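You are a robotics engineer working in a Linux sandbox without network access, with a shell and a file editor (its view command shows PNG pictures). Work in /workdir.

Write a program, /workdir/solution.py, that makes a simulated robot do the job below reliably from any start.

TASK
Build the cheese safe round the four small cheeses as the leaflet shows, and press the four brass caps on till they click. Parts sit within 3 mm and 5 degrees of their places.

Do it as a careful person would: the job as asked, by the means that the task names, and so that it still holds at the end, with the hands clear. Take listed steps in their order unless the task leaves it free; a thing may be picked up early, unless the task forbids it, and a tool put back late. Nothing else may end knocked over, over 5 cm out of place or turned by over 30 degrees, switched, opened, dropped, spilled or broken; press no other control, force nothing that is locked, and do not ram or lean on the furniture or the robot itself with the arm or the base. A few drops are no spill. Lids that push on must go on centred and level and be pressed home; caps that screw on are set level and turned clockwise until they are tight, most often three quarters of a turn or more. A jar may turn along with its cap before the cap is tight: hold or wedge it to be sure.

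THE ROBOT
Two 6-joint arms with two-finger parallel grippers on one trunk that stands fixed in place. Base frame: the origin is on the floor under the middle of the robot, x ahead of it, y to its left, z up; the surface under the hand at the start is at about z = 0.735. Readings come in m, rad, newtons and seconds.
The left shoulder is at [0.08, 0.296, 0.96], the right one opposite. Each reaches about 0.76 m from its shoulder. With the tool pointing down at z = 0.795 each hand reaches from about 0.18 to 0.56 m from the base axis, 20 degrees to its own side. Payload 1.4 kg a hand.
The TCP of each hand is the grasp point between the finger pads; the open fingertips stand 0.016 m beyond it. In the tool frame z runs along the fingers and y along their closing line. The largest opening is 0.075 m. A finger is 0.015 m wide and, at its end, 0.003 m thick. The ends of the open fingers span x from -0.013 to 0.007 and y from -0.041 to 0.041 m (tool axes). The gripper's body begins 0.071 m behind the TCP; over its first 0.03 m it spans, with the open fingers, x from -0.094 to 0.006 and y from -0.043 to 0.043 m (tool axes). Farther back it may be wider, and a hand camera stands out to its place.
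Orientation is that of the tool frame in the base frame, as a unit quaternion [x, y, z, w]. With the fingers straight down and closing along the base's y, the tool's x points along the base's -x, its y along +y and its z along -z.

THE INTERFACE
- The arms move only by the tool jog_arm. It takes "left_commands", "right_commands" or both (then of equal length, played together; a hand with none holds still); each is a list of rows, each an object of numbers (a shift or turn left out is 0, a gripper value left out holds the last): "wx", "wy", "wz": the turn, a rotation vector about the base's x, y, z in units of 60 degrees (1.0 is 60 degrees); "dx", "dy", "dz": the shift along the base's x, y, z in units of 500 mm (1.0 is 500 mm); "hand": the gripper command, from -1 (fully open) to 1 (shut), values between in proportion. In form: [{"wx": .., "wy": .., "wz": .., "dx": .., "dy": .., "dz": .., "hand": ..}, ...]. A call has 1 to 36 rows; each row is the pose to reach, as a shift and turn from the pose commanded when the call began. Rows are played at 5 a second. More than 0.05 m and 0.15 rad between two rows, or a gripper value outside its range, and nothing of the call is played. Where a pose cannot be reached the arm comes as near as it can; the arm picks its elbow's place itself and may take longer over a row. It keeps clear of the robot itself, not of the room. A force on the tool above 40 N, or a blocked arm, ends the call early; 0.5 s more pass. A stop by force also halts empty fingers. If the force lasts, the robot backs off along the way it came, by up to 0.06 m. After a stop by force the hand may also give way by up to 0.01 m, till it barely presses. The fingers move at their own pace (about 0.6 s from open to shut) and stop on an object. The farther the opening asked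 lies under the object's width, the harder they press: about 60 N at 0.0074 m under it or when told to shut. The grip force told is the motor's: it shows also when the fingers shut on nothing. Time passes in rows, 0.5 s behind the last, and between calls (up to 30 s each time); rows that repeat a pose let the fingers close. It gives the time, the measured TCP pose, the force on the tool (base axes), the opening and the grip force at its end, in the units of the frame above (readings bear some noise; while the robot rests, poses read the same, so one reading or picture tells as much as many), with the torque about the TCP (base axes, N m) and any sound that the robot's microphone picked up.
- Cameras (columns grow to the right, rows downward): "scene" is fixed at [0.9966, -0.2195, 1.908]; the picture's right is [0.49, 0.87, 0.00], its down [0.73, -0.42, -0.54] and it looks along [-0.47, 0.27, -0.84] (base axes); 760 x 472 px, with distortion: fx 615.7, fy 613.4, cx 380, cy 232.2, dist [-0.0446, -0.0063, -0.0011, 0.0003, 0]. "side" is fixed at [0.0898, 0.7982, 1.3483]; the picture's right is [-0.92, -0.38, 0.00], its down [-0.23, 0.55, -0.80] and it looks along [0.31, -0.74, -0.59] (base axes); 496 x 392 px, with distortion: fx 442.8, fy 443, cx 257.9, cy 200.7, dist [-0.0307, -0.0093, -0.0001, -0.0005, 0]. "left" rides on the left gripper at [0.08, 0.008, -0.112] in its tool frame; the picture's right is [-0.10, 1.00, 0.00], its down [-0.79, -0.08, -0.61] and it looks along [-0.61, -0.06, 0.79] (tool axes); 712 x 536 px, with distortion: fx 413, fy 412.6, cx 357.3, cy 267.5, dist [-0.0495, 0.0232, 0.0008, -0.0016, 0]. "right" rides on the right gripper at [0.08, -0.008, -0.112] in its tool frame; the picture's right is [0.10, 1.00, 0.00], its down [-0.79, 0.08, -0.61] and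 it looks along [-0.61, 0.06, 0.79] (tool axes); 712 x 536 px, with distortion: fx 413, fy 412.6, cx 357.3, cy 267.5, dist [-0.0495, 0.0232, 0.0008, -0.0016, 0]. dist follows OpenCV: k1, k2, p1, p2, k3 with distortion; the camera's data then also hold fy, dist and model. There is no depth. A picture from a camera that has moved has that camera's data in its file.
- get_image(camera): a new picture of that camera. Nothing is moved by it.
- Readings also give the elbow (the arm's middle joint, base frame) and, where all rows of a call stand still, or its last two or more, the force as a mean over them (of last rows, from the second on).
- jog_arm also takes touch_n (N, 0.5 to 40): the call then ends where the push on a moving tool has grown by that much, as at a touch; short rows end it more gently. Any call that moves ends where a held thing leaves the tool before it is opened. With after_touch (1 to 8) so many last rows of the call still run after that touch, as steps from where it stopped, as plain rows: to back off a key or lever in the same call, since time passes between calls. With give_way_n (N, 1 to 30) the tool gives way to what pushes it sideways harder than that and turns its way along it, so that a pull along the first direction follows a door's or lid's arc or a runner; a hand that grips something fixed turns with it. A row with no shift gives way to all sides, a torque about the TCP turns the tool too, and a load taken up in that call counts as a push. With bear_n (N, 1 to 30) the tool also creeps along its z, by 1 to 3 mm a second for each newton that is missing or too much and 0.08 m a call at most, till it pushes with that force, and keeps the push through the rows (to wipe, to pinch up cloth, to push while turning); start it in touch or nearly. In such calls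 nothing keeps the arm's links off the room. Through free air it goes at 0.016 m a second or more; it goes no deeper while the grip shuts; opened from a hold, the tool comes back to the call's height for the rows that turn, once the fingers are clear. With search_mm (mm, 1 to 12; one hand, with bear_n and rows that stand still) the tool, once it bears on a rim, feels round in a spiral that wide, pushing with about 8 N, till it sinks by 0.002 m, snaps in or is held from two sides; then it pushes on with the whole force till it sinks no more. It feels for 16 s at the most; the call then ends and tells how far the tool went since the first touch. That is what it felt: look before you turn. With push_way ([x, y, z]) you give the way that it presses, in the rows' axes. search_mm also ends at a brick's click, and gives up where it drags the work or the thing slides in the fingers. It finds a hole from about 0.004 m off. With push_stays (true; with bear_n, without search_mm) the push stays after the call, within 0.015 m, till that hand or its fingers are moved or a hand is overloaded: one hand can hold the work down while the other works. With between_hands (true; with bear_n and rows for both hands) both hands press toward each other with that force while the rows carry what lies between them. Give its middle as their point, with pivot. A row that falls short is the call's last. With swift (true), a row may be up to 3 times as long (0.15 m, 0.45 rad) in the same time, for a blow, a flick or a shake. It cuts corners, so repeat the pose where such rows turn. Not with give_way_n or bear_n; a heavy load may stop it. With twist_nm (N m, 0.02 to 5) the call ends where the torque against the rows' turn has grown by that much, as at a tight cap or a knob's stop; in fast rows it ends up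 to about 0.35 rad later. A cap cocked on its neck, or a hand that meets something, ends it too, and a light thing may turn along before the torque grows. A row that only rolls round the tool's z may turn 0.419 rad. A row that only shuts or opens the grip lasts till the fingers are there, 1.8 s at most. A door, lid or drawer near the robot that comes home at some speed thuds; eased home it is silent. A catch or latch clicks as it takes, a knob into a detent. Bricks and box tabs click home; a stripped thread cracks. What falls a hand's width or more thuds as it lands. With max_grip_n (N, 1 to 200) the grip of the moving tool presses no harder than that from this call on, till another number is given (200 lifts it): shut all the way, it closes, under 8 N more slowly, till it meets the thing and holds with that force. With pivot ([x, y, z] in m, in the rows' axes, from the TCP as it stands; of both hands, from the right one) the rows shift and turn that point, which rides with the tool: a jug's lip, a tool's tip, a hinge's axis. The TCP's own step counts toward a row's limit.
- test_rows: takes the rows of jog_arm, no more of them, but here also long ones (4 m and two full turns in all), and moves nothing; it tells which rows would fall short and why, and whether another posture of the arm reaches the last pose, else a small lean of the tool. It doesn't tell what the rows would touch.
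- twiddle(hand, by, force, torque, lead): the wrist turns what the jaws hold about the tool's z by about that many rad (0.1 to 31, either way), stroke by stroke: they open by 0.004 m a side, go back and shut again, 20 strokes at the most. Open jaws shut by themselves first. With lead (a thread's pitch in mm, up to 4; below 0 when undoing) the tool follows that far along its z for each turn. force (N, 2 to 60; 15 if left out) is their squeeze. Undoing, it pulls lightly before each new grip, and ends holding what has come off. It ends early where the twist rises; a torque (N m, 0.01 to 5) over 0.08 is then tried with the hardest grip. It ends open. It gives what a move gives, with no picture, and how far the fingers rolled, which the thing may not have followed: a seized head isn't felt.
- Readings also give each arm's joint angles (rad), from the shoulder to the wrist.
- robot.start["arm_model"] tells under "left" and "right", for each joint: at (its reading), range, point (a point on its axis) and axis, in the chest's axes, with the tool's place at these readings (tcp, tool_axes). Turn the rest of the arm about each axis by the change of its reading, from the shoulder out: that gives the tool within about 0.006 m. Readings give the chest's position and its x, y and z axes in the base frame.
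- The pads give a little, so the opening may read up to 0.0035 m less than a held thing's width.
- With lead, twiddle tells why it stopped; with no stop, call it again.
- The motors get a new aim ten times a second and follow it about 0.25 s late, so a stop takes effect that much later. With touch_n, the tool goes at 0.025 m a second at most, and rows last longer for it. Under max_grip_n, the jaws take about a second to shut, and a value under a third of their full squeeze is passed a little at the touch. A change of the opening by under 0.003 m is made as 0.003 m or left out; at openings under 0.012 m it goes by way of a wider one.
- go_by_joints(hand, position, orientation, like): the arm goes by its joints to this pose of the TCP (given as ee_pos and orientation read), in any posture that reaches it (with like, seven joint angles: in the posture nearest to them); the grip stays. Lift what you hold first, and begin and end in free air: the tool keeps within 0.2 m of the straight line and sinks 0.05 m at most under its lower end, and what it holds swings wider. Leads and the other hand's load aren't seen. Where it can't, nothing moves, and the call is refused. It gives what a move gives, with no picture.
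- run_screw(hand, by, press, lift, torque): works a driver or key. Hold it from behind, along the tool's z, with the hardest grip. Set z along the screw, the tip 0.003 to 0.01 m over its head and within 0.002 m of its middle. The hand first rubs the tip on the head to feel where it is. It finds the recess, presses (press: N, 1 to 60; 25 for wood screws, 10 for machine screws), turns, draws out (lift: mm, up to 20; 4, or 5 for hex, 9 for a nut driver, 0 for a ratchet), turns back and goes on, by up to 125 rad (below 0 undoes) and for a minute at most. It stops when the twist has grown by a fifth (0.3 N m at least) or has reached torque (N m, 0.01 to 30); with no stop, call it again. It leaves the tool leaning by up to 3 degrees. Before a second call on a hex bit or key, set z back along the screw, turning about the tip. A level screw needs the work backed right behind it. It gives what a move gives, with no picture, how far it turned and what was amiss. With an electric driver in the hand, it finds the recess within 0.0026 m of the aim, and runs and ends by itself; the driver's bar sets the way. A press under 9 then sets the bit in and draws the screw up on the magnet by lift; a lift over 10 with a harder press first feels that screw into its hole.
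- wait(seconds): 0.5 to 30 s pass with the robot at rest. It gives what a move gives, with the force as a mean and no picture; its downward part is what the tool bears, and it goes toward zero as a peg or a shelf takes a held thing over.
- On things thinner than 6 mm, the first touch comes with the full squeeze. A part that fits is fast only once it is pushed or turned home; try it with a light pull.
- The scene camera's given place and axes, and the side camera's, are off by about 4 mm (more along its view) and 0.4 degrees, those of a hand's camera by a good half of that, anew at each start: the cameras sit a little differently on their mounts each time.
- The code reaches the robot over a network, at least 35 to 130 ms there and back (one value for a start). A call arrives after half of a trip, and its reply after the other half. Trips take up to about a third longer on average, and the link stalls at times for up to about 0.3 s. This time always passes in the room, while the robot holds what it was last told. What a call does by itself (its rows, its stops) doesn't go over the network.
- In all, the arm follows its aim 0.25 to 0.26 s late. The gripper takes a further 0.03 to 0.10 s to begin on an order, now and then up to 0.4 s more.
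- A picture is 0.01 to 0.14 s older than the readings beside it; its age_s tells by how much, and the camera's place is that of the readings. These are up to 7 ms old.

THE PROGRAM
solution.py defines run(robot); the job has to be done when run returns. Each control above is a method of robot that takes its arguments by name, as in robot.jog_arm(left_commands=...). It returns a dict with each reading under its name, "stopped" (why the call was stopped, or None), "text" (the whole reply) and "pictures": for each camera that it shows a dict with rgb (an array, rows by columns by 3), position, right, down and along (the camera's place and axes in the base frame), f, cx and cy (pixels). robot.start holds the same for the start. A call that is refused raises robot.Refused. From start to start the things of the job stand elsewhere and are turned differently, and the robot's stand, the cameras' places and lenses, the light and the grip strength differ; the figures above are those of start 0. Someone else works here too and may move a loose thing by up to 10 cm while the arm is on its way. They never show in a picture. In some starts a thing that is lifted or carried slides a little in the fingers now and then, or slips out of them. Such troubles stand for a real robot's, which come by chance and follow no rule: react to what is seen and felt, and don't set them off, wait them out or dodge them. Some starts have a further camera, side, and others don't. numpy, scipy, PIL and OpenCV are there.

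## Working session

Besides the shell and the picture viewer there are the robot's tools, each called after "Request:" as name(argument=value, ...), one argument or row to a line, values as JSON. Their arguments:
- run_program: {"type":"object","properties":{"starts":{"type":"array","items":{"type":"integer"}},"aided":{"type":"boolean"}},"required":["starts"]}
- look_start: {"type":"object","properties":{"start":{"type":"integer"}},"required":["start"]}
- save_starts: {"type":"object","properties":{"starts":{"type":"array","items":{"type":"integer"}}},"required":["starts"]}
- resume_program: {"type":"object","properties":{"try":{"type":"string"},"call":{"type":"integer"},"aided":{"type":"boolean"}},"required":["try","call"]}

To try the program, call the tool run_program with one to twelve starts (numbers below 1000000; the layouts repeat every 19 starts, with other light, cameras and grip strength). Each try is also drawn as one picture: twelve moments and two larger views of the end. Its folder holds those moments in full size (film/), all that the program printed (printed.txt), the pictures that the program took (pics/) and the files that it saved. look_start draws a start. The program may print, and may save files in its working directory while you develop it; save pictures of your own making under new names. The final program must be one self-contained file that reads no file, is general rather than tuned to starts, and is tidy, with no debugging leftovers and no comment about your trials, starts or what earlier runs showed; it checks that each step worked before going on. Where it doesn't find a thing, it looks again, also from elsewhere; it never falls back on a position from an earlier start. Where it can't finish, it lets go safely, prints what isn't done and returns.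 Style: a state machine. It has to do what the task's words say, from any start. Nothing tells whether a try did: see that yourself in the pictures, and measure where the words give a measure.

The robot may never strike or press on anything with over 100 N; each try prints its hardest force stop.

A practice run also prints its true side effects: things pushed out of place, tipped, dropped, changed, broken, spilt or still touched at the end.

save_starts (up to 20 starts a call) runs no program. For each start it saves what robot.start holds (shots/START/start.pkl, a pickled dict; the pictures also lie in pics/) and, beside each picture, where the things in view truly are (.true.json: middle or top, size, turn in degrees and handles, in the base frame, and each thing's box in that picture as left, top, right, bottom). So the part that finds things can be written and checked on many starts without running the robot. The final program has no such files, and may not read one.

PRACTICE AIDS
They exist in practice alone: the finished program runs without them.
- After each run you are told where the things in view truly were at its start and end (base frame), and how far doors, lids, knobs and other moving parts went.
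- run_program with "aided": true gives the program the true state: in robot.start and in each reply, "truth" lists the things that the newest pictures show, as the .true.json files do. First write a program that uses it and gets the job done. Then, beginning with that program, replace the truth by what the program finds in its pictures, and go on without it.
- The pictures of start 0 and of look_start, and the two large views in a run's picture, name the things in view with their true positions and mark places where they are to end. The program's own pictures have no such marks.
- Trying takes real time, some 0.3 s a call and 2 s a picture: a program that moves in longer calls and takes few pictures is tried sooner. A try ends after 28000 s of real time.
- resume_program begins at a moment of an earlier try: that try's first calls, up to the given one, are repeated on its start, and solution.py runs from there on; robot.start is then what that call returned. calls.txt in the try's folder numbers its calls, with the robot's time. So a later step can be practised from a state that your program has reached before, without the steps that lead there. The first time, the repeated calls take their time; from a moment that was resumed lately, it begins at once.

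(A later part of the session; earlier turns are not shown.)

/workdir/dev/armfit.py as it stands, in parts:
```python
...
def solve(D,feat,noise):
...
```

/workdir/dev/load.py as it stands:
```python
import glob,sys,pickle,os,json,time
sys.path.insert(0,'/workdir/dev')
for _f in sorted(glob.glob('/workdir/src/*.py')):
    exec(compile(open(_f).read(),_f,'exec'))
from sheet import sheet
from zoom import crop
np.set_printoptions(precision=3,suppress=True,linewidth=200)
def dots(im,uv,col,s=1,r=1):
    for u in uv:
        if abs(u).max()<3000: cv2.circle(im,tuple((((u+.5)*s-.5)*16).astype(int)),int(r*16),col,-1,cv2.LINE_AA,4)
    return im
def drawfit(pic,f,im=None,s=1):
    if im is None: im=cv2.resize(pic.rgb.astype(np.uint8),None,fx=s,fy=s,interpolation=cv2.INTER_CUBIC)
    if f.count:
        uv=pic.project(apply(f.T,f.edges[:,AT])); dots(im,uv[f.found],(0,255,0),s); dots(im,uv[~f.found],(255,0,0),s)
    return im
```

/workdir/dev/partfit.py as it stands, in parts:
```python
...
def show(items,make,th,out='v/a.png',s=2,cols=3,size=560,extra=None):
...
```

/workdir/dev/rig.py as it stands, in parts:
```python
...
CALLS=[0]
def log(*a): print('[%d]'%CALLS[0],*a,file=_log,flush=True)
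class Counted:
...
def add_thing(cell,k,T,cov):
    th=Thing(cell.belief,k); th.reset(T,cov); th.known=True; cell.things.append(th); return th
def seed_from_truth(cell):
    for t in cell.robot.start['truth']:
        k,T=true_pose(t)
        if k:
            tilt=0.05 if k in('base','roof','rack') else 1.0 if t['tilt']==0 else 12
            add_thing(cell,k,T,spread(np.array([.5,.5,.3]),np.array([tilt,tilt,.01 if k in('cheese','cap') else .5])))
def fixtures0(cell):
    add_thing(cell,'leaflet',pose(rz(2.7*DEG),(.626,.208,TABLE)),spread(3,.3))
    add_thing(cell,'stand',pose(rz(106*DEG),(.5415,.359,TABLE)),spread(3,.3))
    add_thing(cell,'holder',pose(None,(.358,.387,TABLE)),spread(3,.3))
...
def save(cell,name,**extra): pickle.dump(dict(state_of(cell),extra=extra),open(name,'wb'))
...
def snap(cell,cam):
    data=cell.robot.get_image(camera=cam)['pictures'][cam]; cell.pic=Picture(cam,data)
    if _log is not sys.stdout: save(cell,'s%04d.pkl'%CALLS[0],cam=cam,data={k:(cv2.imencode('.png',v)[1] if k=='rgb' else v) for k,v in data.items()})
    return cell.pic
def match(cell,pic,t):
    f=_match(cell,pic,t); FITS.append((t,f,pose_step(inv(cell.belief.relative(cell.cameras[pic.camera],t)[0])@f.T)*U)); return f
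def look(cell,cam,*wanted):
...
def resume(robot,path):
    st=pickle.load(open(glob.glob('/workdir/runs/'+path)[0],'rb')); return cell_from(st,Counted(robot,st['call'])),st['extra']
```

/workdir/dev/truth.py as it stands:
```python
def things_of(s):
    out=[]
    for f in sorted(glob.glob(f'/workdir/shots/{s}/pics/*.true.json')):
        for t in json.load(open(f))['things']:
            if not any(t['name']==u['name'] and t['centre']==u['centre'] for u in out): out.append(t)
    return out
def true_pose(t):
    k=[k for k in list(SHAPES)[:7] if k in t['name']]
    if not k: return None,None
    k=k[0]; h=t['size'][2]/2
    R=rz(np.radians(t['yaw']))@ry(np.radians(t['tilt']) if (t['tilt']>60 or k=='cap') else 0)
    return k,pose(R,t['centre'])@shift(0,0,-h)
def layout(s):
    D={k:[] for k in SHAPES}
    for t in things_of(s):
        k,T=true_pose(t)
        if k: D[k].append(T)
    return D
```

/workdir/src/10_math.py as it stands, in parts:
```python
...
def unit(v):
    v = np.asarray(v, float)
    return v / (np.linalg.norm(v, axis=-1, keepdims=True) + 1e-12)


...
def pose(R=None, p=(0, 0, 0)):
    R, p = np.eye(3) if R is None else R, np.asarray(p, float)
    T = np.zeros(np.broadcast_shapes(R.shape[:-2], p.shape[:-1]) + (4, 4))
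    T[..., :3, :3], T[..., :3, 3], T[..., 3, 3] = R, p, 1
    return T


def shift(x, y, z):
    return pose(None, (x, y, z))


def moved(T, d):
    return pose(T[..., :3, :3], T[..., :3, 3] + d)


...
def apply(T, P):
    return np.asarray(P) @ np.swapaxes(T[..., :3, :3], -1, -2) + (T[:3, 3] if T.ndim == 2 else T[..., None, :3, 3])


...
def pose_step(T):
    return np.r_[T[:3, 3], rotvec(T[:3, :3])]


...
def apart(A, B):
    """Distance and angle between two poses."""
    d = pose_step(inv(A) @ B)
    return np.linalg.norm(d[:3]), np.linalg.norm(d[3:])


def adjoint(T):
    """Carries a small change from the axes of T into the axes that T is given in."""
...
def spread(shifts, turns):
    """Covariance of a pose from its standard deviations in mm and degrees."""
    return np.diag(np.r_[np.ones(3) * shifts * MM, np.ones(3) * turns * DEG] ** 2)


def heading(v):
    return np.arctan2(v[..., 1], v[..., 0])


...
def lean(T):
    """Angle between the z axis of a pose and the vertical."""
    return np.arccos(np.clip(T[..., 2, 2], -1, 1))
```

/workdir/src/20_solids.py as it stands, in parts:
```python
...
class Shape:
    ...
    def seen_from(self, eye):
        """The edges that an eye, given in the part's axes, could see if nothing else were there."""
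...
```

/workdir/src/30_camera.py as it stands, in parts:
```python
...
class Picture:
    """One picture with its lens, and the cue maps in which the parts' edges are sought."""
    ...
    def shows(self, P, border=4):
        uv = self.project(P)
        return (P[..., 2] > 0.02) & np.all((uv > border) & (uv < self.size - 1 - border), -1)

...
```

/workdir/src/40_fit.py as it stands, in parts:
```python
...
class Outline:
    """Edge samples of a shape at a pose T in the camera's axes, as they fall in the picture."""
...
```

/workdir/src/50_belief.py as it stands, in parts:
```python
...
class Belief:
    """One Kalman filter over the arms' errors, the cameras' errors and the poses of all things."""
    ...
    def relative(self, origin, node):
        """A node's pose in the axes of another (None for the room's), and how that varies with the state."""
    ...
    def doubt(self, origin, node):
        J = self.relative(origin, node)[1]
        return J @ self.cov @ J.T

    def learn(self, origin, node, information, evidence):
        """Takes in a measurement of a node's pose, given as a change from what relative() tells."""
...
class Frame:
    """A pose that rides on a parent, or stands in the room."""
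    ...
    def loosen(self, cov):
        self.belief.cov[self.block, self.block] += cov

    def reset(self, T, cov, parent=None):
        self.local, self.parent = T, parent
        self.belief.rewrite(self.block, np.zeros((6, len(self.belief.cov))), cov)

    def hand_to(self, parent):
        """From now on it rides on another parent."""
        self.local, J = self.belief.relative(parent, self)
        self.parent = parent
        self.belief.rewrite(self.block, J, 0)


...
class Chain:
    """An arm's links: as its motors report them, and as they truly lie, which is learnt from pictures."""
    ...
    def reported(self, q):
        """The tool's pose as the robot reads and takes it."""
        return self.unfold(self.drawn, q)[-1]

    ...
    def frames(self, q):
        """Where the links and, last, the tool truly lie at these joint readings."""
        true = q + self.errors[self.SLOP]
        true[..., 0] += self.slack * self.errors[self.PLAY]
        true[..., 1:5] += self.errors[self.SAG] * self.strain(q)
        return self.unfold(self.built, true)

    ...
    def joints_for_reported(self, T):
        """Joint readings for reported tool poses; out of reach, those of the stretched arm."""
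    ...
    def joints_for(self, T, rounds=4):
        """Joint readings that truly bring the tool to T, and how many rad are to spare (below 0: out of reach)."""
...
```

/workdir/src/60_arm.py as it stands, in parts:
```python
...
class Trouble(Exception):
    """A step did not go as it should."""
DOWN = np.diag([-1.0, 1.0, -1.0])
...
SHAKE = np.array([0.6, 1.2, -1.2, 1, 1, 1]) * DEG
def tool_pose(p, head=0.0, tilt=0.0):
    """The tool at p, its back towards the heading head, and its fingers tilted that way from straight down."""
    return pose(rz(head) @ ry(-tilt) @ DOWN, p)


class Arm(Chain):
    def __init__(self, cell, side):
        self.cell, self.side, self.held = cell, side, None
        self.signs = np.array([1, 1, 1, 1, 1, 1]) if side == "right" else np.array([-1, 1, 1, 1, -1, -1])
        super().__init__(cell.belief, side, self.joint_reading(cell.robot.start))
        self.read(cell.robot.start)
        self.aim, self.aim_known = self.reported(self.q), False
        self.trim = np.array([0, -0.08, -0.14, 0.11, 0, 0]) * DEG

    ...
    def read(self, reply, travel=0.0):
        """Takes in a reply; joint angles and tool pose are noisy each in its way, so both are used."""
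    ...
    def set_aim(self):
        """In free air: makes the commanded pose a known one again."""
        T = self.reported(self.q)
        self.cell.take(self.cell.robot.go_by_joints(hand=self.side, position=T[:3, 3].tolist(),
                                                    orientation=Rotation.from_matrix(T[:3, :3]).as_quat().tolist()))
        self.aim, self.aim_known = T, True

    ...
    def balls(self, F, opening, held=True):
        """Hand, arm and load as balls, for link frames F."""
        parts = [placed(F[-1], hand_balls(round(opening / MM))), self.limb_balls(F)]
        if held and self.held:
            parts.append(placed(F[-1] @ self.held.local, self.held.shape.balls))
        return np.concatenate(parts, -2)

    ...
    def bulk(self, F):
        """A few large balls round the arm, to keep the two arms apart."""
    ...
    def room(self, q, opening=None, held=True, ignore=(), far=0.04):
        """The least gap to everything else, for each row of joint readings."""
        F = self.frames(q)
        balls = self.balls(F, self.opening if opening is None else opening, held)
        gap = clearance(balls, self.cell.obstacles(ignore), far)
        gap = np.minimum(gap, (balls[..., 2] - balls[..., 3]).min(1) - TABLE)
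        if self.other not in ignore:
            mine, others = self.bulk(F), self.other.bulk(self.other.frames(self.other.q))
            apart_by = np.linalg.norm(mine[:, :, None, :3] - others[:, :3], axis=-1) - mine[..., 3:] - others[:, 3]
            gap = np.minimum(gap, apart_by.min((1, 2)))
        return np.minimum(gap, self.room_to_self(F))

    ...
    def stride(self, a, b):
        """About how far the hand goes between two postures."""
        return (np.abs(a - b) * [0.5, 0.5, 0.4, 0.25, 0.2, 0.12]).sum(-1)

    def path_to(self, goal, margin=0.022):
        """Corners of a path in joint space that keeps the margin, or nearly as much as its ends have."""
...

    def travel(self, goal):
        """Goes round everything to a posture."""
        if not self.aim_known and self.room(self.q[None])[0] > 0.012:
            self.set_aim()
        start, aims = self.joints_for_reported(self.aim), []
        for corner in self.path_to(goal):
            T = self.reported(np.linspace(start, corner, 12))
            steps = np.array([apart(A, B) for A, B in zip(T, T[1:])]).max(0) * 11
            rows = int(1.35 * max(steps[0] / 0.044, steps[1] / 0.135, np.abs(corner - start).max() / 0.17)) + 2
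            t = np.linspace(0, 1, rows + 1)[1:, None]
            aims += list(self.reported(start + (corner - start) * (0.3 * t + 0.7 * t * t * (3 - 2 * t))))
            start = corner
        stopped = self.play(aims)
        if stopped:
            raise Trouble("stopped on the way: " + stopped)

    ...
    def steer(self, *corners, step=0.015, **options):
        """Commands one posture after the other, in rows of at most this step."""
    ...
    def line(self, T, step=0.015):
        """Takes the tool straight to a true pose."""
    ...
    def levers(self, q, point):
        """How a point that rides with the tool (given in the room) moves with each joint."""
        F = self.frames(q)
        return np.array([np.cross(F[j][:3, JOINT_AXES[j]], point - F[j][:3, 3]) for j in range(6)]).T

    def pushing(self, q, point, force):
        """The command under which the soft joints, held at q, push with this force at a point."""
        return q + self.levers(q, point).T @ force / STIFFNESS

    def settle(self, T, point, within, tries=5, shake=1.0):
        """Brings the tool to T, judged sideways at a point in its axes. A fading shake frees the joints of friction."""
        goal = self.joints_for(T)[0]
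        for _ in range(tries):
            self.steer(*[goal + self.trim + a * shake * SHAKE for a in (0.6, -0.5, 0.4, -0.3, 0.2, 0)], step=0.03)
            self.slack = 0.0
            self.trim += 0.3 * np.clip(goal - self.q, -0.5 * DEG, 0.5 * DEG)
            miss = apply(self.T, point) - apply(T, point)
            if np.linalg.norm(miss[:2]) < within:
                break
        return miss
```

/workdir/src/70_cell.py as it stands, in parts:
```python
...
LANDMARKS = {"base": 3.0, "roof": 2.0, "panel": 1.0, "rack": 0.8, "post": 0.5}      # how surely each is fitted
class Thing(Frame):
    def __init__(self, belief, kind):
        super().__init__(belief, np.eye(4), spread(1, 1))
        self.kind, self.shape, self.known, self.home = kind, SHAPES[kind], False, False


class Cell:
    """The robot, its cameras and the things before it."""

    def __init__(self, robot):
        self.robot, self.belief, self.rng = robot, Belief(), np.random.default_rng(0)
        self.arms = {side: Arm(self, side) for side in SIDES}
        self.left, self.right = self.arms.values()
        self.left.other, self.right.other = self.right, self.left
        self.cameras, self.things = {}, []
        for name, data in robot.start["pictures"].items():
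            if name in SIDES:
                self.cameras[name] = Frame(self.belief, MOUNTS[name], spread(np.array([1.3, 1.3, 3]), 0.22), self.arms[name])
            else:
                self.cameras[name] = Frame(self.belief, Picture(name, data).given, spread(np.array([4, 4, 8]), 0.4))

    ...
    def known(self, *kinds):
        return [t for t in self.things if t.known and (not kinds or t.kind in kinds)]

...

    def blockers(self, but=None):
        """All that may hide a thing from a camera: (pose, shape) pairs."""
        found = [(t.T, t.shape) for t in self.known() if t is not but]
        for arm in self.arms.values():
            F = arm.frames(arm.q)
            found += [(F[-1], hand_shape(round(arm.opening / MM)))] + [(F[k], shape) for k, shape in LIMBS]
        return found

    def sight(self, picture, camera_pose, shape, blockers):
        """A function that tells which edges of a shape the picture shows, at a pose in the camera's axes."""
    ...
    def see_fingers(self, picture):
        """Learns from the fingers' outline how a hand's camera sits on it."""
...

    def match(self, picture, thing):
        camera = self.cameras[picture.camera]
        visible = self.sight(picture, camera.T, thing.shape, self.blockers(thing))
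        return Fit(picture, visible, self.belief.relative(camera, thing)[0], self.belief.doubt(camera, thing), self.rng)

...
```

```bash
cd /workdir && python3 - <<'EOF'
s=open('src/60_arm.py').read()
s=s.replace('''        self.cell, self.side, self.held = cell, side, None
''','''        self.cell, self.side, self.held = cell, side, None
        self.claims = []            # postures that the other arm has to leave free
''')
s=s.replace('''            mine, others = self.bulk(F), self.other.bulk(self.other.frames(self.other.q))
''','''            mine = self.bulk(F)
            others = self.other.bulk(self.other.frames(np.array([self.other.q, *self.other.claims]))).reshape(-1, 4)
''')
s=s.replace('''    def travel(self, goal):
        """Goes round everything to a posture."""
        if not self.aim_known and self.room(self.q[None])[0] > 0.012:
            self.set_aim()
        start, aims = self.joints_for_reported(self.aim), []
        for corner in self.path_to(goal):
''','''    def rest(self):
        """Gets out of the other arm's way and out of the cameras' sight."""
        s = 1 if self.side == "left" else -1
        goal = self.joints_for(tool_pose((0.29, 0.46 * s, 1.06), 0.6 * s, 0.2))[0]
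        if self.stride(self.q, goal) > 0.03:
            self.travel(goal, False)

    def travel(self, goal, first=True):
        """Goes round everything to a posture; if it comes first, the other arm makes way."""
        if not self.aim_known and self.room(self.q[None])[0] > 0.012:
            self.set_aim()
        way = np.linspace(self.q, goal, 12)
        if first and (self.room(way) < np.minimum(self.room(way, ignore=[self.other]), 0.035)).any() and not self.other.held:
            self.other.rest()
        start, aims = self.joints_for_reported(self.aim), []
        for corner in self.path_to(goal):
''')
i=s.index('    def settle(self')
s=s[:i]+'''    def go(self, T):
        q, spare = self.joints_for(T)
        if spare < 0:
            raise Trouble("out of reach")
        self.travel(q)

    def settle(self, T, point, within, tries=4, shake=1.0):
        """Brings the tool to T, judged sideways at a point in its axes. A fading shake frees the joints of friction."""
        goal = self.joints_for(T)[0]
        for _ in range(tries):
            self.steer(*[goal + self.trim + a * shake * SHAKE for a in (0.6, -0.5, 0.4, -0.3, 0.2, 0)], step=0.03)
            self.slack = 0.0
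            self.trim = np.clip(self.trim + 0.3 * (goal - self.q), -0.4 * DEG, 0.4 * DEG)
            miss = apply(self.T, point) - apply(T, point)
            if np.linalg.norm(miss[:2]) < within:
                break
        return miss

    def nodded(self, q, point, drop):
        """The posture in which the shoulder alone has taken a point of the tool's axes lower by drop.
        The other joints stay stuck in their friction, so this move keeps to its line."""
        lever = self.levers(q, apply(self.frames(q)[-1], point))[2, 1]
        return q + np.eye(6)[1] * -drop / lever
'''
open('src/60_arm.py','w').write(s)

s=open('src/70_cell.py').read()
s=s.replace('''        self.cameras, self.things = {}, []
        for name, data in robot.start["pictures"].items():
''','''        self.cameras, self.lenses, self.things = {}, {}, []
        for name, data in robot.start["pictures"].items():
            self.lenses[name] = Picture(name, data)
''').replace("Frame(self.belief, Picture(name, data).given,","Frame(self.belief, self.lenses[name].given,")
s=s.replace('''    def blockers(self, but=None):
        """All that may hide a thing from a camera: (pose, shape) pairs."""
        found = [(t.T, t.shape) for t in self.known() if t is not but]
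        for arm in self.arms.values():
            F = arm.frames(arm.q)
''','''    def blockers(self, but=None, postures=None):
        """All that may hide a thing from a camera: (pose, shape) pairs."""
        found = [(t.T, t.shape) for t in self.known() if t is not but]
        for arm in self.arms.values():
            F = arm.frames((postures or {}).get(arm, arm.q))
''')
s=s[:s.index('    def match(self')]+'''    def match(self, picture, thing, more=0):
        camera = self.cameras[picture.camera]
        visible = self.sight(picture, camera.T, thing.shape, self.blockers(thing))
        return Fit(picture, visible, self.belief.relative(camera, thing)[0], self.belief.doubt(camera, thing) + more, self.rng)

    def in_view(self, picture, thing):
        """The share of a thing's edges that the picture should show."""
        camera = self.cameras[picture.camera]
        T = self.belief.relative(camera, thing)[0]
        if not picture.shows(apply(T, thing.shape.balls[::7, :3])).any():
            return 0.0
        shown = self.sight(picture, camera.T, thing.shape, self.blockers(thing))(T)
        return len(shown) / max(1, len(thing.shape.seen_from(inv(T)[:3, 3]))) * (len(shown) >= 14)

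    def look(self, camera, *wanted):
        """Takes a picture and learns from a few landmarks and the wanted things in it.
        Tells for each thing in sight whether it was found."""
        picture, eye = self.snap(camera), self.cameras[camera]
        shares = {t: self.in_view(picture, t) for t in self.known(*LANDMARKS) + [t for t in wanted if t.known]}
        worth = {t: share * LANDMARKS.get(t.kind, 0.2) / max(0.2, np.linalg.norm(t.T[:3, 3] - eye.T[:3, 3]))
                 for t, share in shares.items() if share > (0.15 if t in wanted else 0.25)}
        order = sorted(worth, key=worth.get, reverse=True)
        seen = {t: self.see(picture, t) for k, t in enumerate(order) if k < 4 or t in wanted}
        for thing in [t for t in seen if not seen[t] and t in wanted]:
            seen[thing] = any(self.see(picture, thing, thing.play(size)) for size in (0, 2, 6))
        return seen

    def see(self, picture, thing, more=0):
        """Fits one thing, which may have moved by the covariance more, and learns from it."""
        fit = self.match(picture, thing, more)
        if fit.share < (0.65 if np.any(more) else 0.55) or fit.surprise > 30:
            return False
        thing.loosen(more)
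        self.belief.learn(self.cameras[picture.camera], thing, fit.information, fit.evidence)
        return True

    def vantages(self, arm, spot, ranges=(0.2, 0.25, 0.32, 0.42)):
        """Free postures from which a hand's camera sees a spot just past the fingertips; the nearer ones first."""
        way, slope, far, roll = (a.ravel() for a in np.meshgrid(np.arange(0, 360, 20) * DEG, np.arange(15, 80, 15) * DEG,
                                                                ranges, np.arange(-80, 81, 40) * DEG))
        R = rz(way) @ ry(slope) @ np.array([[0, 0, 1.0], [1, 0, 0], [0, 1, 0]]) @ rz(roll)
        eyes = spot - R[:, :, 2] * far[:, None]
        q, spare = arm.joints_for(pose(R @ rx(-15 * DEG), eyes) @ inv(self.cameras[arm.side].local), 1)
        order = [k for k in np.argsort(far + self.rng.uniform(0, 0.15, len(far))) if spare[k] > 0.12][:260]
        return q[order][arm.room(q[order], WIDEST) > 0.03] if order else q[:0]

    def information(self, arm, q, thing, origin):
        """What a hand's camera would tell of a thing from a posture, in the axes of a pose."""
        eye, lens = arm.frames(q)[-1] @ self.cameras[arm.side].local, self.lenses[arm.side]
        T = inv(eye) @ thing.T
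        edges = self.sight(lens, eye, thing.shape, self.blockers(thing, {arm: q}))(T)
        if len(edges) < 14:
            return np.zeros((6, 6))
        slope = Outline(lens, edges, T).slope @ adjoint(inv(thing.T) @ origin)
        return slope.T @ slope / (0.5 + len(edges) / 100)

    def watch(self, arm, thing, beside, spot):
        """Brings an empty hand to where its camera best tells how a thing lies to the things beside it, at a spot."""
        origin = pose(None, spot)
        A = adjoint(inv(origin) @ thing.T)
        prior = np.linalg.inv(A @ self.belief.doubt(beside[0] if beside else None, thing) @ A.T + spread(1.5, 1.5))
        scale = np.array([1, 1, 0.3, 0.03, 0.03, 0.06]) ** 2

        def doubt_after(q):
            own = self.information(arm, q, thing, origin)
            rest = sum(self.information(arm, q, t, origin) for t in beside) + np.linalg.inv(spread(3, 0.7))
            after = np.linalg.inv(prior + own @ np.linalg.solve(own + rest, rest))
            return np.sqrt(np.diag(after) @ scale) + 0.1 * MM * arm.stride(arm.q, q)

        stay = [arm.q] if arm.room(arm.q[None])[0] > 0.025 else []
        for q in sorted(stay + list(self.vantages(arm, spot)[:36]), key=doubt_after)[:3]:
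            try:
                if arm.stride(arm.q, q) > 0:
                    arm.travel(q, False)
                return True
            except Trouble:
                continue
        return False
'''
s=s.replace('''        self.kind, self.shape, self.known, self.home = kind, SHAPES[kind], False, False
''','''        self.kind, self.shape, self.known, self.home = kind, SHAPES[kind], False, False

    def play(self, size):
        """The covariance of a slip by about this many mm: in the fingers if it is held, else where it stands."""
        if isinstance(self.parent, Arm):
            A, cov = adjoint(inv(self.local)), spread(np.array([1, 0.2, 1]) * size, np.array([0.4, 1.5, 0.4]) * size)
        else:
            A = adjoint(inv(self.T) @ pose(None, apply(self.T, self.shape.middle)))
            cov = spread(np.array([1, 1, 0.3]) * size, np.array([0.3, 0.3, 1.5]) * size)
        return A @ cov @ A.T
''')
open('src/70_cell.py','w').write(s)
EOF
cat > src/75_plan.py <<'EOF'


# ---------------------------------------------------------------- choosing a hand and a grip

class Handling:
    """How one kind of part is taken and put; lengths come in mm."""

    def __init__(self, width, force, spare, lift, entry, turns, spots, tilts, reach=0, shorts=(0,)):
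        self.width, self.force = width * MM, force
        self.wide, self.ajar = (width + 2 * spare) * MM, (width + 9) * MM       # the opening before and after the hold
        self.lift = lift * MM                                                   # straight up from where it stood
        self.entry = entry * MM                                                 # above its seat it first meets the safe
        self.shorts = np.array(shorts) * MM                                     # above its seat it may be let go
        self.turns = pose(rz(np.arange(turns) * 2 * np.pi / turns))             # turns that leave it looking the same
        choices = list(itertools.product(spots, tilts))
        self.grips = np.array([tool_pose(np.array([x, 0, z]) * MM, 0, tilt * DEG) @ shift(0, 0, -reach * MM)
                               for (x, z, _), tilt in choices])
        self.costs = np.array([cost + (tilt / 45) ** 2 for (_, _, cost), tilt in choices])


HANDLING = {
    "rack": Handling(14, 60, 10, 35, RECESS, 24, [(0, 38, 0)], range(-20, 51, 10)),
    "cheese": Handling(40, 3, 8, 35, 3, 24, [(0, 21, 0)], range(-30, 41, 10)),
    "post": Handling(22, 60, 9, 40, SHOULDER, 4, [(0, 105, 0), (0, 90, 0), (0, 72, 0.1), (0, 55, 0.4)], range(-20, 71, 10)),
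    "panel": Handling(12, 60, 10, 35, POST_TOP - SHOULDER, 2, [(x, 107, abs(x) / 30) for x in range(-40, 41, 20)],
                      range(-30, 81, 10), shorts=(0, 8, 16, 24, 32)),
    "roof": Handling(26, 60, 10, 35, 23, 24, [(0, 41, 0)], range(-20, 41, 10)),
    "cap": Handling(18, 60, 8, 35, 13, 24, [(0, 10, 0)], [*range(-90, -54, 5), -20, 0, 20, 40, *range(55, 91, 5)], reach=11,
                    shorts=(0, 5)),
}
HOVER = 0.028


def awkwardness(arm, T, opening, ignore=(), need=1.5 * MM):
    """For tool poses: nought if easy, more near the joints' limits and near things, infinite if impossible."""
    q, spare = arm.joints_for(T, 2)
    cost, ok = np.full(len(T), np.inf), spare > 0.05
    if ok.any():
        gap = arm.room(q[ok], opening, False, (arm.other, *ignore), 0.012)
        tight = (np.clip(0.012 - gap, 0, 1) / 0.008) ** 2
        cost[ok] = np.where(gap > need, tight, np.inf) + (np.clip(0.35 - spare[ok], 0, 1) / 0.2) ** 2 + 0.1 * q[ok, 4] ** 2
    return cost


def along(arm, T, heights, opening, ignore=(), cost=0.0):
    """The worst awkwardness at these heights above tool poses."""
    cost = np.zeros(len(T)) + cost
    for height in heights:
        ok = np.isfinite(cost)
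        if ok.any():
            cost[ok] = np.maximum(cost[ok], awkwardness(arm, moved(T[ok], UP * height), opening, ignore))
    return cost


def best_put(arm, thing, grips, seats):
    """For each grip: the cost of the easiest seat, which one that is, and how far above it the hand lets go."""
    how, T = HANDLING[thing.kind], (seats[:, None] @ grips).reshape(-1, 4, 4)
    above = along(arm, T, (how.entry + HOVER, max(how.entry, how.shorts[-1])), how.ajar, [thing])
    cost = np.array([along(arm, T, [short], how.ajar, [thing], above) + short / 0.016 for short in how.shorts])
    cost = cost.reshape(-1, len(grips))
    best = cost.argmin(0)
    return cost.min(0), best % len(seats), how.shorts[best // len(seats)]


def ways_to_take(arm, thing):
    """The grips with which a hand can take a thing, and their costs; the easiest first."""
    how = HANDLING[thing.kind]
    grips, cost = (how.turns[:, None] @ how.grips).reshape(-1, 4, 4), np.tile(how.costs, len(how.turns))
    cost = cost + along(arm, thing.T @ grips, (0, how.lift + 0.015), how.wide, [thing])
    easy = np.argsort(cost)[:min(100, np.isfinite(cost).sum())]
    return grips[easy], cost[easy]


class Move:
    """The easiest way to take one of some things to a place."""

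    def __init__(self, cell, things, place):
        self.cost, self.place = np.inf, place
        for thing, arm in itertools.product(things, cell.arms.values()):
            grips, take = ways_to_take(arm, thing)
            if len(grips):
                put, turns, shorts = best_put(arm, thing, grips, place.seats())
                k = np.argmin(take + put)
                if take[k] + put[k] < self.cost:
                    self.cost, self.thing, self.arm, self.grip = take[k] + put[k], thing, arm, grips[k]
                    self.turn, self.short = turns[k], shorts[k]
EOF
cat > src/80_build.py <<'EOF'


# ---------------------------------------------------------------- the places in the safe

class Place:
    """Where one part belongs: a pose on a thing that is there before it."""

    def __init__(self, kind, carrier, at, turn=0.0, guides=()):
        self.kind, self.carrier, self.guides, self.thing = kind, carrier, guides, None
        self.local = pose(rz(turn), np.array(at) * MM)
        self.turns = pose(rz(np.arange(4) * np.pi / 2)) if kind in ("rack", "roof") else HANDLING[kind].turns

    def beside(self):
        """The things that tell where it is."""
        return [place.thing for place in (*self.guides, self.carrier)]

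    def seats(self):
        T = self.carrier.thing.T
        if self.guides:
            tops = [inv(T) @ place.thing.T @ (0, 0, POST_TOP * MM, 1) - place.local @ (0, 0, POST_TOP * MM, 1) for place in self.guides]
            T = T @ shift(*np.mean(tops, 0)[:2], 0)
        return T @ self.local @ self.turns


def places(base):
    """All places, step by step as the leaflet has them."""
    ground = Place("rack", None, (0, 0, 0))
    ground.thing = base
    rack = Place("rack", ground, (0, 0, BASE_TOP - RECESS))
    cheeses = [Place("cheese", rack, (*RING * c, DECK)) for c in CORNERS]
    posts = [Place("post", ground, (*SOCKET * c, BASE_TOP - SHOULDER)) for c in CORNERS]
    panels = [Place("panel", ground, (*SOCKET * (CORNERS[k - 1] + CORNERS[k]) / 2, BASE_TOP), (k + 1) * np.pi / 2,
                    (posts[k - 1], posts[k])) for k in range(4)]
    eaves = BASE_TOP - SHOULDER + POST_TOP
    roof = Place("roof", ground, (0, 0, eaves), guides=posts)
    caps = [Place("cap", ground, (*SOCKET * c, eaves + 10), guides=[post]) for c, post in zip(CORNERS, posts)]
    return [[rack], cheeses, posts, panels, [roof], caps]


# ---------------------------------------------------------------- the job

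class Builder:
    """The state machine: each state is a method that does one step, checks it and returns the next state."""

    def __init__(self, cell):
        self.cell, self.steps, self.move = cell, None, None

    def choose(self):
        """Of the open places of the leaflet's next step, the hardest comes first, with the part that suits it best."""
        step = next((step for step in self.steps if not all(place.thing for place in step)), None)
        if step is None:
            return self.finish
        loose = [t for t in self.cell.known(step[0].kind) if not t.home]
        moves = [Move(self.cell, loose, place) for place in step if not place.thing]
        note("costs", [round(m.cost, 2) for m in moves])
        self.move = move = max((m for m in moves if np.isfinite(m.cost)), key=lambda m: m.cost)
        self.arm, self.thing, self.how = move.arm, move.thing, HANDLING[move.thing.kind]
        note("move", self.thing.kind, self.arm.side, self.thing.T[:3, 3], move.place.seats()[0][:3, 3], lean(move.grip @ pose(DOWN)) / DEG, move.grip[:3, 3] / MM, move.short)
        return self.reach

    def reach(self):
        arm, thing = self.arm, self.thing
        arm.go(moved(thing.T @ self.move.grip, UP * (self.how.lift + 0.015)))
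        arm.grip(self.how.wide)
        if not self.cell.look(arm.side, thing).get(thing):
            raise Trouble("not there")
        return self.grasp

    def grasp(self):
        arm, thing, how, grip = self.arm, self.thing, self.how, self.move.grip
        arm.line(moved(thing.T @ grip, UP * 0.006))
        self.cell.look(arm.side, thing)
        point = np.zeros(3)
        miss = arm.settle(thing.T @ grip, point, 1.5 * MM, 3, 0.7)
        note("grasp miss", miss / MM)
        arm.grip(0, how.force)
        note("opening", arm.opening / MM, arm.squeeze)
        if abs(arm.opening - how.width) > 0.005:
            raise Trouble("missed")
        thing.hand_to(arm)
        arm.held = thing
        thing.local[1, 3] -= apply(thing.local, grip[:3, 3])[1]
        thing.loosen(thing.play(1.2) + spread(0.3, 0.8))
        arm.line(moved(arm.T, UP * how.lift), 0.008)
        self.cell.look(arm.side, thing)
        note("in hand", pose_step(thing.local @ grip) * U)
        return self.carry

    def seat(self):
        return self.move.place.seats()[self.move.turn]

    def tool_at(self, height):
        """Where the tool is when its load is this high above the seat."""
        return moved(self.seat(), UP * height) @ inv(self.thing.local)

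    def offset(self):
        return pose_step(inv(self.seat()) @ self.thing.T)

    def sight_load(self, *cameras):
        for camera in cameras:
            self.cell.look(camera, self.thing, *self.move.place.beside())
            note("   offset", self.offset() * U, np.sqrt(np.diag(self.cell.belief.doubt(self.move.place.beside()[0], self.thing))) * U)

    def carry(self):
        arm, thing, how = self.arm, self.thing, self.how
        arm.go(self.tool_at(how.entry + HOVER))
        thing.loosen(thing.play(0.5))
        self.sight_load(arm.side)
        arm.line(self.tool_at(how.entry + 0.012))
        arm.claims = [arm.joints_for(self.tool_at(h))[0] for h in (how.entry / 2, 0)]
        self.watched = self.cell.watch(arm.other, thing, self.move.place.beside(), self.seat()[:3, 3] + UP * (how.entry + 0.01))
        self.eyes = [arm.other.side] * self.watched + [arm.side]
        self.sight_load(*self.eyes)
        return self.tuck if thing.kind in ("rack", "post") else self.lower

    def push(self, T, point, force):
        return self.arm.pushing(self.arm.joints_for(T)[0], apply(T, point), force)

    def tuck(self):
        """A square foot into a square hole: tilted, one corner dips in, slides into the hole's corner, and the rest follows."""
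        arm, thing, how, seat = self.arm, self.thing, self.how, self.seat()
        half, tilt = {"post": (6, 10 * DEG), "rack": (55.5, 2.5 * DEG)}[thing.kind]

        def at(corner, height, back, tilt):
            low, way = np.r_[corner * half * MM, 0], unit(np.r_[corner, 0])
            T = pose(rot(np.cross(UP, way) * tilt), low - way * back + UP * (how.entry + height))
            return seat @ T @ pose(None, -low) @ inv(thing.local)

        costs = awkwardness(arm, np.array([at(c, 0, 0, tilt) for c in CORNERS]), how.width, [thing], -1)
        corner = CORNERS[np.argmin(costs + self.cell.rng.uniform(0, 0.3, 4))]
        tip, way = apply(thing.local, np.r_[corner * half * MM, 0]), seat[:3, :3] @ unit(np.r_[corner, 0])
        arm.line(at(corner, 0.006, 0.0045, tilt))
        arm.settle(at(corner, 0.006, 0.0045, tilt), tip, 1.2 * MM, 3, 0.7)
        arm.steer(self.push(at(corner, -0.001, 0.0045, tilt), tip, -3 * UP), step=0.004)
        note("touch", self.offset() * U, arm.force)
        slid = self.push(at(corner, -0.001, 0, tilt), tip, 3 * way - 3.5 * UP)
        arm.steer(slid, *[slid + a * SHAKE for a in (0.5, -0.5, 0.5, -0.5, 0)], step=0.006)
        note("slide", self.offset() * U, arm.force)
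        arm.steer(self.push(at(corner, -0.003, 0, 0), tip, 1.5 * way - 5 * UP), step=0.006)
        note("right", self.offset() * U, arm.force)
        return self.press_home

    def lower(self):
        """Lines the load up just above where it enters, and lets it sink."""
        arm, thing, how = self.arm, self.thing, self.how
        foot = thing.local[:3, 3]
        for _ in range(4):
            start = arm.nodded(arm.joints_for(self.tool_at(how.entry))[0], foot, -0.006)
            arm.settle(arm.frames(start)[-1], foot, 0.6 * MM, 4, 0.7)
            self.sight_load(*self.eyes)
            foot = thing.local[:3, 3]
            height = self.offset()[2] - how.entry
            miss = pose_step(inv(self.tool_at(how.entry) @ thing.local) @ arm.frames(arm.nodded(arm.q, foot, height))[-1] @ thing.local)
            note("miss", miss * U)
            if np.linalg.norm(miss[:2]) < 0.9 * MM:
                break
        arm.steer(arm.nodded(arm.joints_for_reported(arm.aim), foot, height + 0.007), step=0.003)
        note("nod", self.offset() * U, arm.force)
        return self.press_home

    def press_home(self):
        arm, thing, how, short = self.arm, self.thing, self.how, self.move.short
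        foot, force = thing.local[:3, 3], {"cheese": 1.5}.get(thing.kind, 7)
        height = max(short, min(how.entry - 0.012, self.offset()[2] - 0.008))
        aim = self.push(self.tool_at(height), foot, -force * UP * (height == short))
        arm.steer(aim, *[aim + a * SHAKE for a in (0.6, -0.6, 0.6, -0.6, 0)], step=0.005)
        note("press", self.offset() * U, arm.force)
        if height > short:
            if self.offset()[2] > how.entry - 0.006:
                raise Trouble("stuck")
            arm.line(self.tool_at(short), 0.008)
            arm.steer(self.push(self.tool_at(short), foot, -4 * UP * (short == 0)), step=0.005)
            note("down", self.offset() * U, arm.force)
        return self.release

    def release(self):
        arm, thing, how, place = self.arm, self.thing, self.how, self.move.place
        arm.steer(arm.joints_for(self.tool_at(self.move.short))[0], step=0.008)
        arm.grip(how.ajar, how.force)
        arm.held, arm.claims = None, []
        thing.reset(inv(place.carrier.thing.T) @ self.seat(), spread(np.array([1.5, 1.5, 1.5]), 1.5), place.carrier.thing)
        arm.line(moved(arm.T, UP * 0.04))
        self.sight_load(*self.eyes)
        place.thing, thing.home = thing, True
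        return self.choose

    def finish(self):
        for arm in self.cell.arms.values():
            arm.rest()
EOF
cat >> dev/rig.py <<'EOF'
note=log
def lenses(cell):
    st=pickle.load(open('/workdir/shots/0/start.pkl','rb')); cell.lenses={k:Picture(k,v) for k,v in st['pictures'].items()}
def save_builder(b,state):
    cell=b.cell; ix=lambda t: None if t is None else cell.things.index(t); P=sum(b.steps,[]) if b.steps else []
    d={k:v for k,v in b.__dict__.items() if k not in('cell','steps','move','arm','thing','how')}
    m=None if not b.move else {k:(v.side if k=='arm' else ix(v) if k=='thing' else P.index(v) if k=='place' else v) for k,v in b.move.__dict__.items()}
    save(cell,'b%04d.pkl'%CALLS[0],state=state.__name__,placed=[ix(p.thing) for p in P],move=m,rest=d)
def load_builder(robot,path):
    cell,ex=resume(robot,path); lenses(cell); b=Builder(cell); b.__dict__.update(ex['rest']); b.steps=places(cell.known('base')[0]); P=sum(b.steps,[])
    for p,i in zip(P,ex['placed']): p.thing=None if i is None else cell.things[i]
    if ex['move']:
        b.move=m=Move.__new__(Move); m.__dict__.update(ex['move']); m.arm=b.arm=cell.arms[m.arm]; m.thing=b.thing=cell.things[m.thing]; m.place=P[m.place]; b.how=HANDLING[b.thing.kind]
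    return b,getattr(b,ex['state'])
def drive(b,state,stop=lambda b,s:False):
    while state:
        save_builder(b,state); log('==',state.__name__)
        if stop(b,state): return
        state=state()
EOF
cat > solution.py <<'EOF'
exec(open('/workdir/dev/rig.py').read())
def run(robot):
    cell=Cell(Counted(robot)); seed_from_truth(cell); fixtures0(cell); L,R=cell.left,cell.right
    for s in SIDES:
        pic=cell.snap(s); log(cell.see_fingers(pic).share)
    cell.look('scene',*cell.known()); cell.look('side',*cell.known())
    R.travel(R.joints_for(tool_pose([0.3,-0.05,0.93],0.5))[0]); cell.look('right')
    R.travel(R.joints_for(tool_pose([0.4,-0.1,0.9],0.8,.4))[0]); cell.look('right')
    L.travel(L.joints_for(tool_pose([0.45,0.15,0.92],0))[0]); cell.look('left')
    b=Builder(cell); b.steps=places(cell.known('base')[0])
    drive(b,b.choose,lambda b,s:s==b.choose and b.steps[3][0].thing and b.steps[3][1].thing)
EOF
cat > dev/lg.sh <<'EOF'
#!/bin/bash
# lg.sh [run] : short log of a run
d=$(ls -d /workdir/runs/${1}* | tail -1); echo $d
python3 - "$d" "${2:-0}" "${3:-99999}" <<'PY'
import sys,re
for l in open(sys.argv[1]+'/log.txt'):
    m=re.match(r'\[(\d+)\]',l)
    if m and not int(sys.argv[2])<=int(m[1])<=int(sys.argv[3]): continue
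    if ' look ' in l: l=re.sub(r' n\d+ s0?([\d.]+) x(\d+) d\S+ r\S+',lambda m:' '+m[1]+('x'+m[2] if int(m[2])>9 else ''),l).replace(' | ',' ')
    print(re.sub(r'  +',' ',l.rstrip())[:170])
PY
tail -4 $d/printed.txt
EOF
chmod +x dev/lg.sh
```

```text
(no output)
```

Request:
run_program(
  starts=[0],
  aided=true,
)

```text
start 0: the program crashed; ended at 0 s after 3 calls; force stops 0; side effects: none; picture: runs/015_start0/film.png
truly, at the start (base frame, m): marble base middle [0.436, 0.126, 0.749], turned -87.0 degrees; grooved post middle [0.52, 0.434, 0.815], turned -74.0 degrees; grooved post middle [0.534, 0.384, 0.815], turned -74.0 degrees; grooved post middle [0.549, 0.334, 0.815], turned -74.0 degrees; grooved post middle [0.563, 0.285, 0.815], turned -74.0 degrees; slatted rack middle [0.519, -0.046, 0.759], turned 92.0 degrees; small round cheese middle [0.248, 0.254, 0.753], turned -24.0 degrees; small round cheese middle [0.248, 0.171, 0.752], turned 14.0 degrees; small round cheese middle [0.29, 0.104, 0.756], turned 52.0 degrees; small round cheese middle [0.279, 0.021, 0.756], turned 78.0 degrees; mesh panel middle [0.283, 0.387, 0.794], turned -90.0 degrees; mesh panel middle [0.333, 0.387, 0.794], turned -90.0 degrees; mesh panel middle [0.383, 0.387, 0.794], turned -90.0 degrees; mesh panel middle [0.433, 0.387, 0.794], turned -90.0 degrees; green roof middle [0.335, -0.116, 0.759], turned -97.0 degrees; brass acorn cap middle [0.529, -0.157, 0.744], turned 120.0 degrees
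truly, at the end (base frame, m): marble base middle [0.436, 0.126, 0.749], turned -87.0 degrees; grooved post middle [0.52, 0.434, 0.815], turned -74.0 degrees; grooved post middle [0.534, 0.384, 0.815], turned -74.0 degrees; grooved post middle [0.549, 0.334, 0.815], turned -74.0 degrees; grooved post middle [0.563, 0.285, 0.815], turned -74.0 degrees; slatted rack middle [0.519, -0.046, 0.759], turned 92.0 degrees; small round cheese middle [0.248, 0.254, 0.753], turned -24.0 degrees; small round cheese middle [0.248, 0.171, 0.752], turned 14.0 degrees; small round cheese middle [0.29, 0.104, 0.756], turned 52.0 degrees; small round cheese middle [0.279, 0.021, 0.756], turned 78.0 degrees; mesh panel middle [0.283, 0.387, 0.794], turned -90.0 degrees; mesh panel middle [0.333, 0.387, 0.794], turned -90.0 degrees; mesh panel middle [0.383, 0.387, 0.794], turned -90.0 degrees; mesh panel middle [0.433, 0.387, 0.794], turned -90.0 degrees; green roof middle [0.335, -0.116, 0.759], turned -97.0 degrees; brass acorn cap middle [0.529, -0.157, 0.744], turned 120.0 degrees
Traceback (most recent call last):
  File "solution.py", line 6, in run
    cell.look('scene',*cell.known()); cell.look('side',*cell.known())
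    ~~~~~~~~~^^^^^^^^^^^^^^^^^^^^^^^
  File "<string>", line 55, in look
  File "/workdir/src/70_cell.py", line 103, in look
    seen = {t: self.see(picture, t) for k, t in enumerate(order) if k < 4 or t in wanted}
               ~~~~~~~~^^^^^^^^^^^^
  File "/workdir/src/70_cell.py", line 110, in see
    fit = self.match(picture, thing, more)
TypeError: match() takes 3 positional arguments but 4 were given
```

```bash
cd /workdir; dev/lg.sh 0 12 130
```

```text
/workdir/runs/015_start0
               ~~~~~~~~^^^^^^^^^^^^
  File "/workdir/src/70_cell.py", line 110, in see
    fit = self.match(picture, thing, more)
TypeError: match() takes 3 positional arguments but 4 were given
```

```bash
cd /workdir && sed -i 's/^def match(cell,pic,t):/def match(cell,pic,t,more=0):/; s/f=_match(cell,pic,t);/f=_match(cell,pic,t,more);/' dev/rig.py && cat > dev/fake.py <<'EOF'
# kinematic stand-in robot: perfect arms, no pictures
class Fake:
    class Refused(Exception): pass
    def __init__(s,n):
        s.start=pickle.load(open(f'/workdir/shots/{n}/start.pkl','rb')); s.start['truth']=things_of(n)
        s.C={k:Chain(Belief(),k,np.zeros(6)) for k in SIDES}
        s.T={k:pose(Rotation.from_quat(s.start[k+'_orientation']).as_matrix(),s.start[k+'_ee_pos']) for k in SIDES}; s.op={k:.075 for k in SIDES}; s.width=lambda k:0; s.rows=0
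    def reply(s):
        r=dict(stopped=None,text='',pictures={})
        for k in SIDES:
            q=s.C[k].joints_for_reported(s.T[k]); T=s.C[k].reported(q); q=q*(np.ones(6) if k=='right' else np.array([-1,1,1,1,-1,-1]))+[0,0,0,0,np.pi/2,0]
            r.update({k+'_joint angles':list(np.insert(q,2,0)),k+'_ee_pos':T[:3,3],k+'_orientation':Rotation.from_matrix(T[:3,:3]).as_quat(),k+'_opening':s.op[k],k+'_grasp_force':0,k+'_wrist_force':[0,0,0]})
        return r
    def get_image(s,camera): return dict(pictures={camera:s.start['pictures'][camera]})
    def go_by_joints(s,hand,position,orientation): s.T[hand]=pose(Rotation.from_quat(orientation).as_matrix(),position); return s.reply()
    def jog_arm(s,**kw):
        for k in SIDES:
            rows=kw.get(k+'_commands')
            if not rows: continue
            assert len(rows)<=36; T0=last=s.T[k]; s.rows+=len(rows)
            for r in rows:
                T=pose(rot(np.array([r['wx'],r['wy'],r['wz']])*60*DEG)@T0[:3,:3],T0[:3,3]+np.array([r['dx'],r['dy'],r['dz']])*.5); a,b=apart(last,T); last=T
                if a>.05 or b>.15: raise s.Refused('step %.3f %.3f'%(a,b))
                if 'hand' in r: s.op[k]=(1-r['hand'])/2*.075 if r['hand']<.99 else s.width(k)
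            s.T[k]=last
        return s.reply()
def fixtures(cell):
    P=np.array([t.T[:3,3] for t in cell.known('post')]); d=P[P[:,1].argmax()]-P[P[:,1].argmin()]
    add_thing(cell,'stand',pose(rz(heading(d)),(*P.mean(0)[:2],TABLE)),spread(3,.3))
    P=np.array([t.T[:3,3] for t in cell.known('panel')]); d=P[P[:,0].argmax()]-P[P[:,0].argmin()]
    add_thing(cell,'holder',pose(rz(heading(d)),(*P.mean(0)[:2],TABLE)),spread(3,.3))
def blind():
    Cell.look=lambda cell,cam,*w:{t:True for t in w}
EOF
cat > dev/t.py <<'EOF'
exec(open('/workdir/dev/rig.py').read()); exec(open('/workdir/dev/fake.py').read()); blind(); save=lambda *a,**k:0
n=int(sys.argv[1]); F=Fake(n); cell=Cell(Counted(F)); seed_from_truth(cell); fixtures(cell)
b=Builder(cell); b.steps=places(cell.known('base')[0]); F.width=lambda k:b.how.width
t0=time.time()
drive(b,b.choose,lambda b,s:s==b.choose and any(p.thing for p in b.steps[5])); print(time.time()-t0,F.rows)
EOF
python3 dev/t.py 0 > /tmp/o.txt 2>&1; grep -E "costs|move" /tmp/o.txt; tail -12 /tmp/o.txt
```

```text
[0] costs [np.float64(0.45)]
[0] move rack left [ 0.52 -0.05  0.73] [0.44 0.13 0.76] 29.99999999999999 [ 0.  0. 38.] 0.0
[23] costs [np.float64(0.6), np.float64(0.6), np.float64(0.6), np.float64(0.6)]
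[23] move cheese left [0.29 0.1  0.74] [0.41 0.09 0.77] 0.0 [ 0.  0. 21.] 0.0
[43] costs [np.float64(0.6), np.float64(0.6), np.float64(0.6)]
[43] move cheese left [0.28 0.02 0.74] [0.46 0.16 0.77] 0.0 [ 0.  0. 21.] 0.0
[63] costs [np.float64(0.62), np.float64(0.62)]
[63] move cheese left [0.25 0.25 0.74] [0.4  0.15 0.77] 0.0 [ 0.  0. 21.] 0.0
[81] costs [np.float64(0.68)]
[81] move cheese left [0.25 0.17 0.74] [0.47 0.1  0.77] 0.0 [ 0.  0. 21.] 0.0
[101] costs [np.float64(0.44), np.float64(0.33), np.float64(0.33), np.float64(0.33)]
[101] move post left [0.53 0.38 0.74] [0.51 0.06 0.75] 19.999999999999993 [ 0.  0. 72.] 0.0
    arm.go(moved(thing.T @ self.move.grip, UP * (self.how.lift + 0.015)))
  File "/workdir/src/80_build.py", line 63, in reach
    arm.go(moved(thing.T @ self.move.grip, UP * (self.how.lift + 0.015)))
    ~~~~~~^^^^^^^^^^^^^^^^^^^^^^^^^^^^^^^^^^^^^^^^^^^^^^^^^^^^^^^^^^^^^^^
  File "/workdir/src/60_arm.py", line 213, in go
    self.travel(q)
    ~~~~~~~~~~~^^^
  File "/workdir/src/60_arm.py", line 168, in travel
    for corner in self.path_to(goal):
                  ~~~~~~~~~~~~^^^^^^
  File "/workdir/src/60_arm.py", line 151, in path_to
    raise Trouble("no free path")
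Trouble: no free path
```

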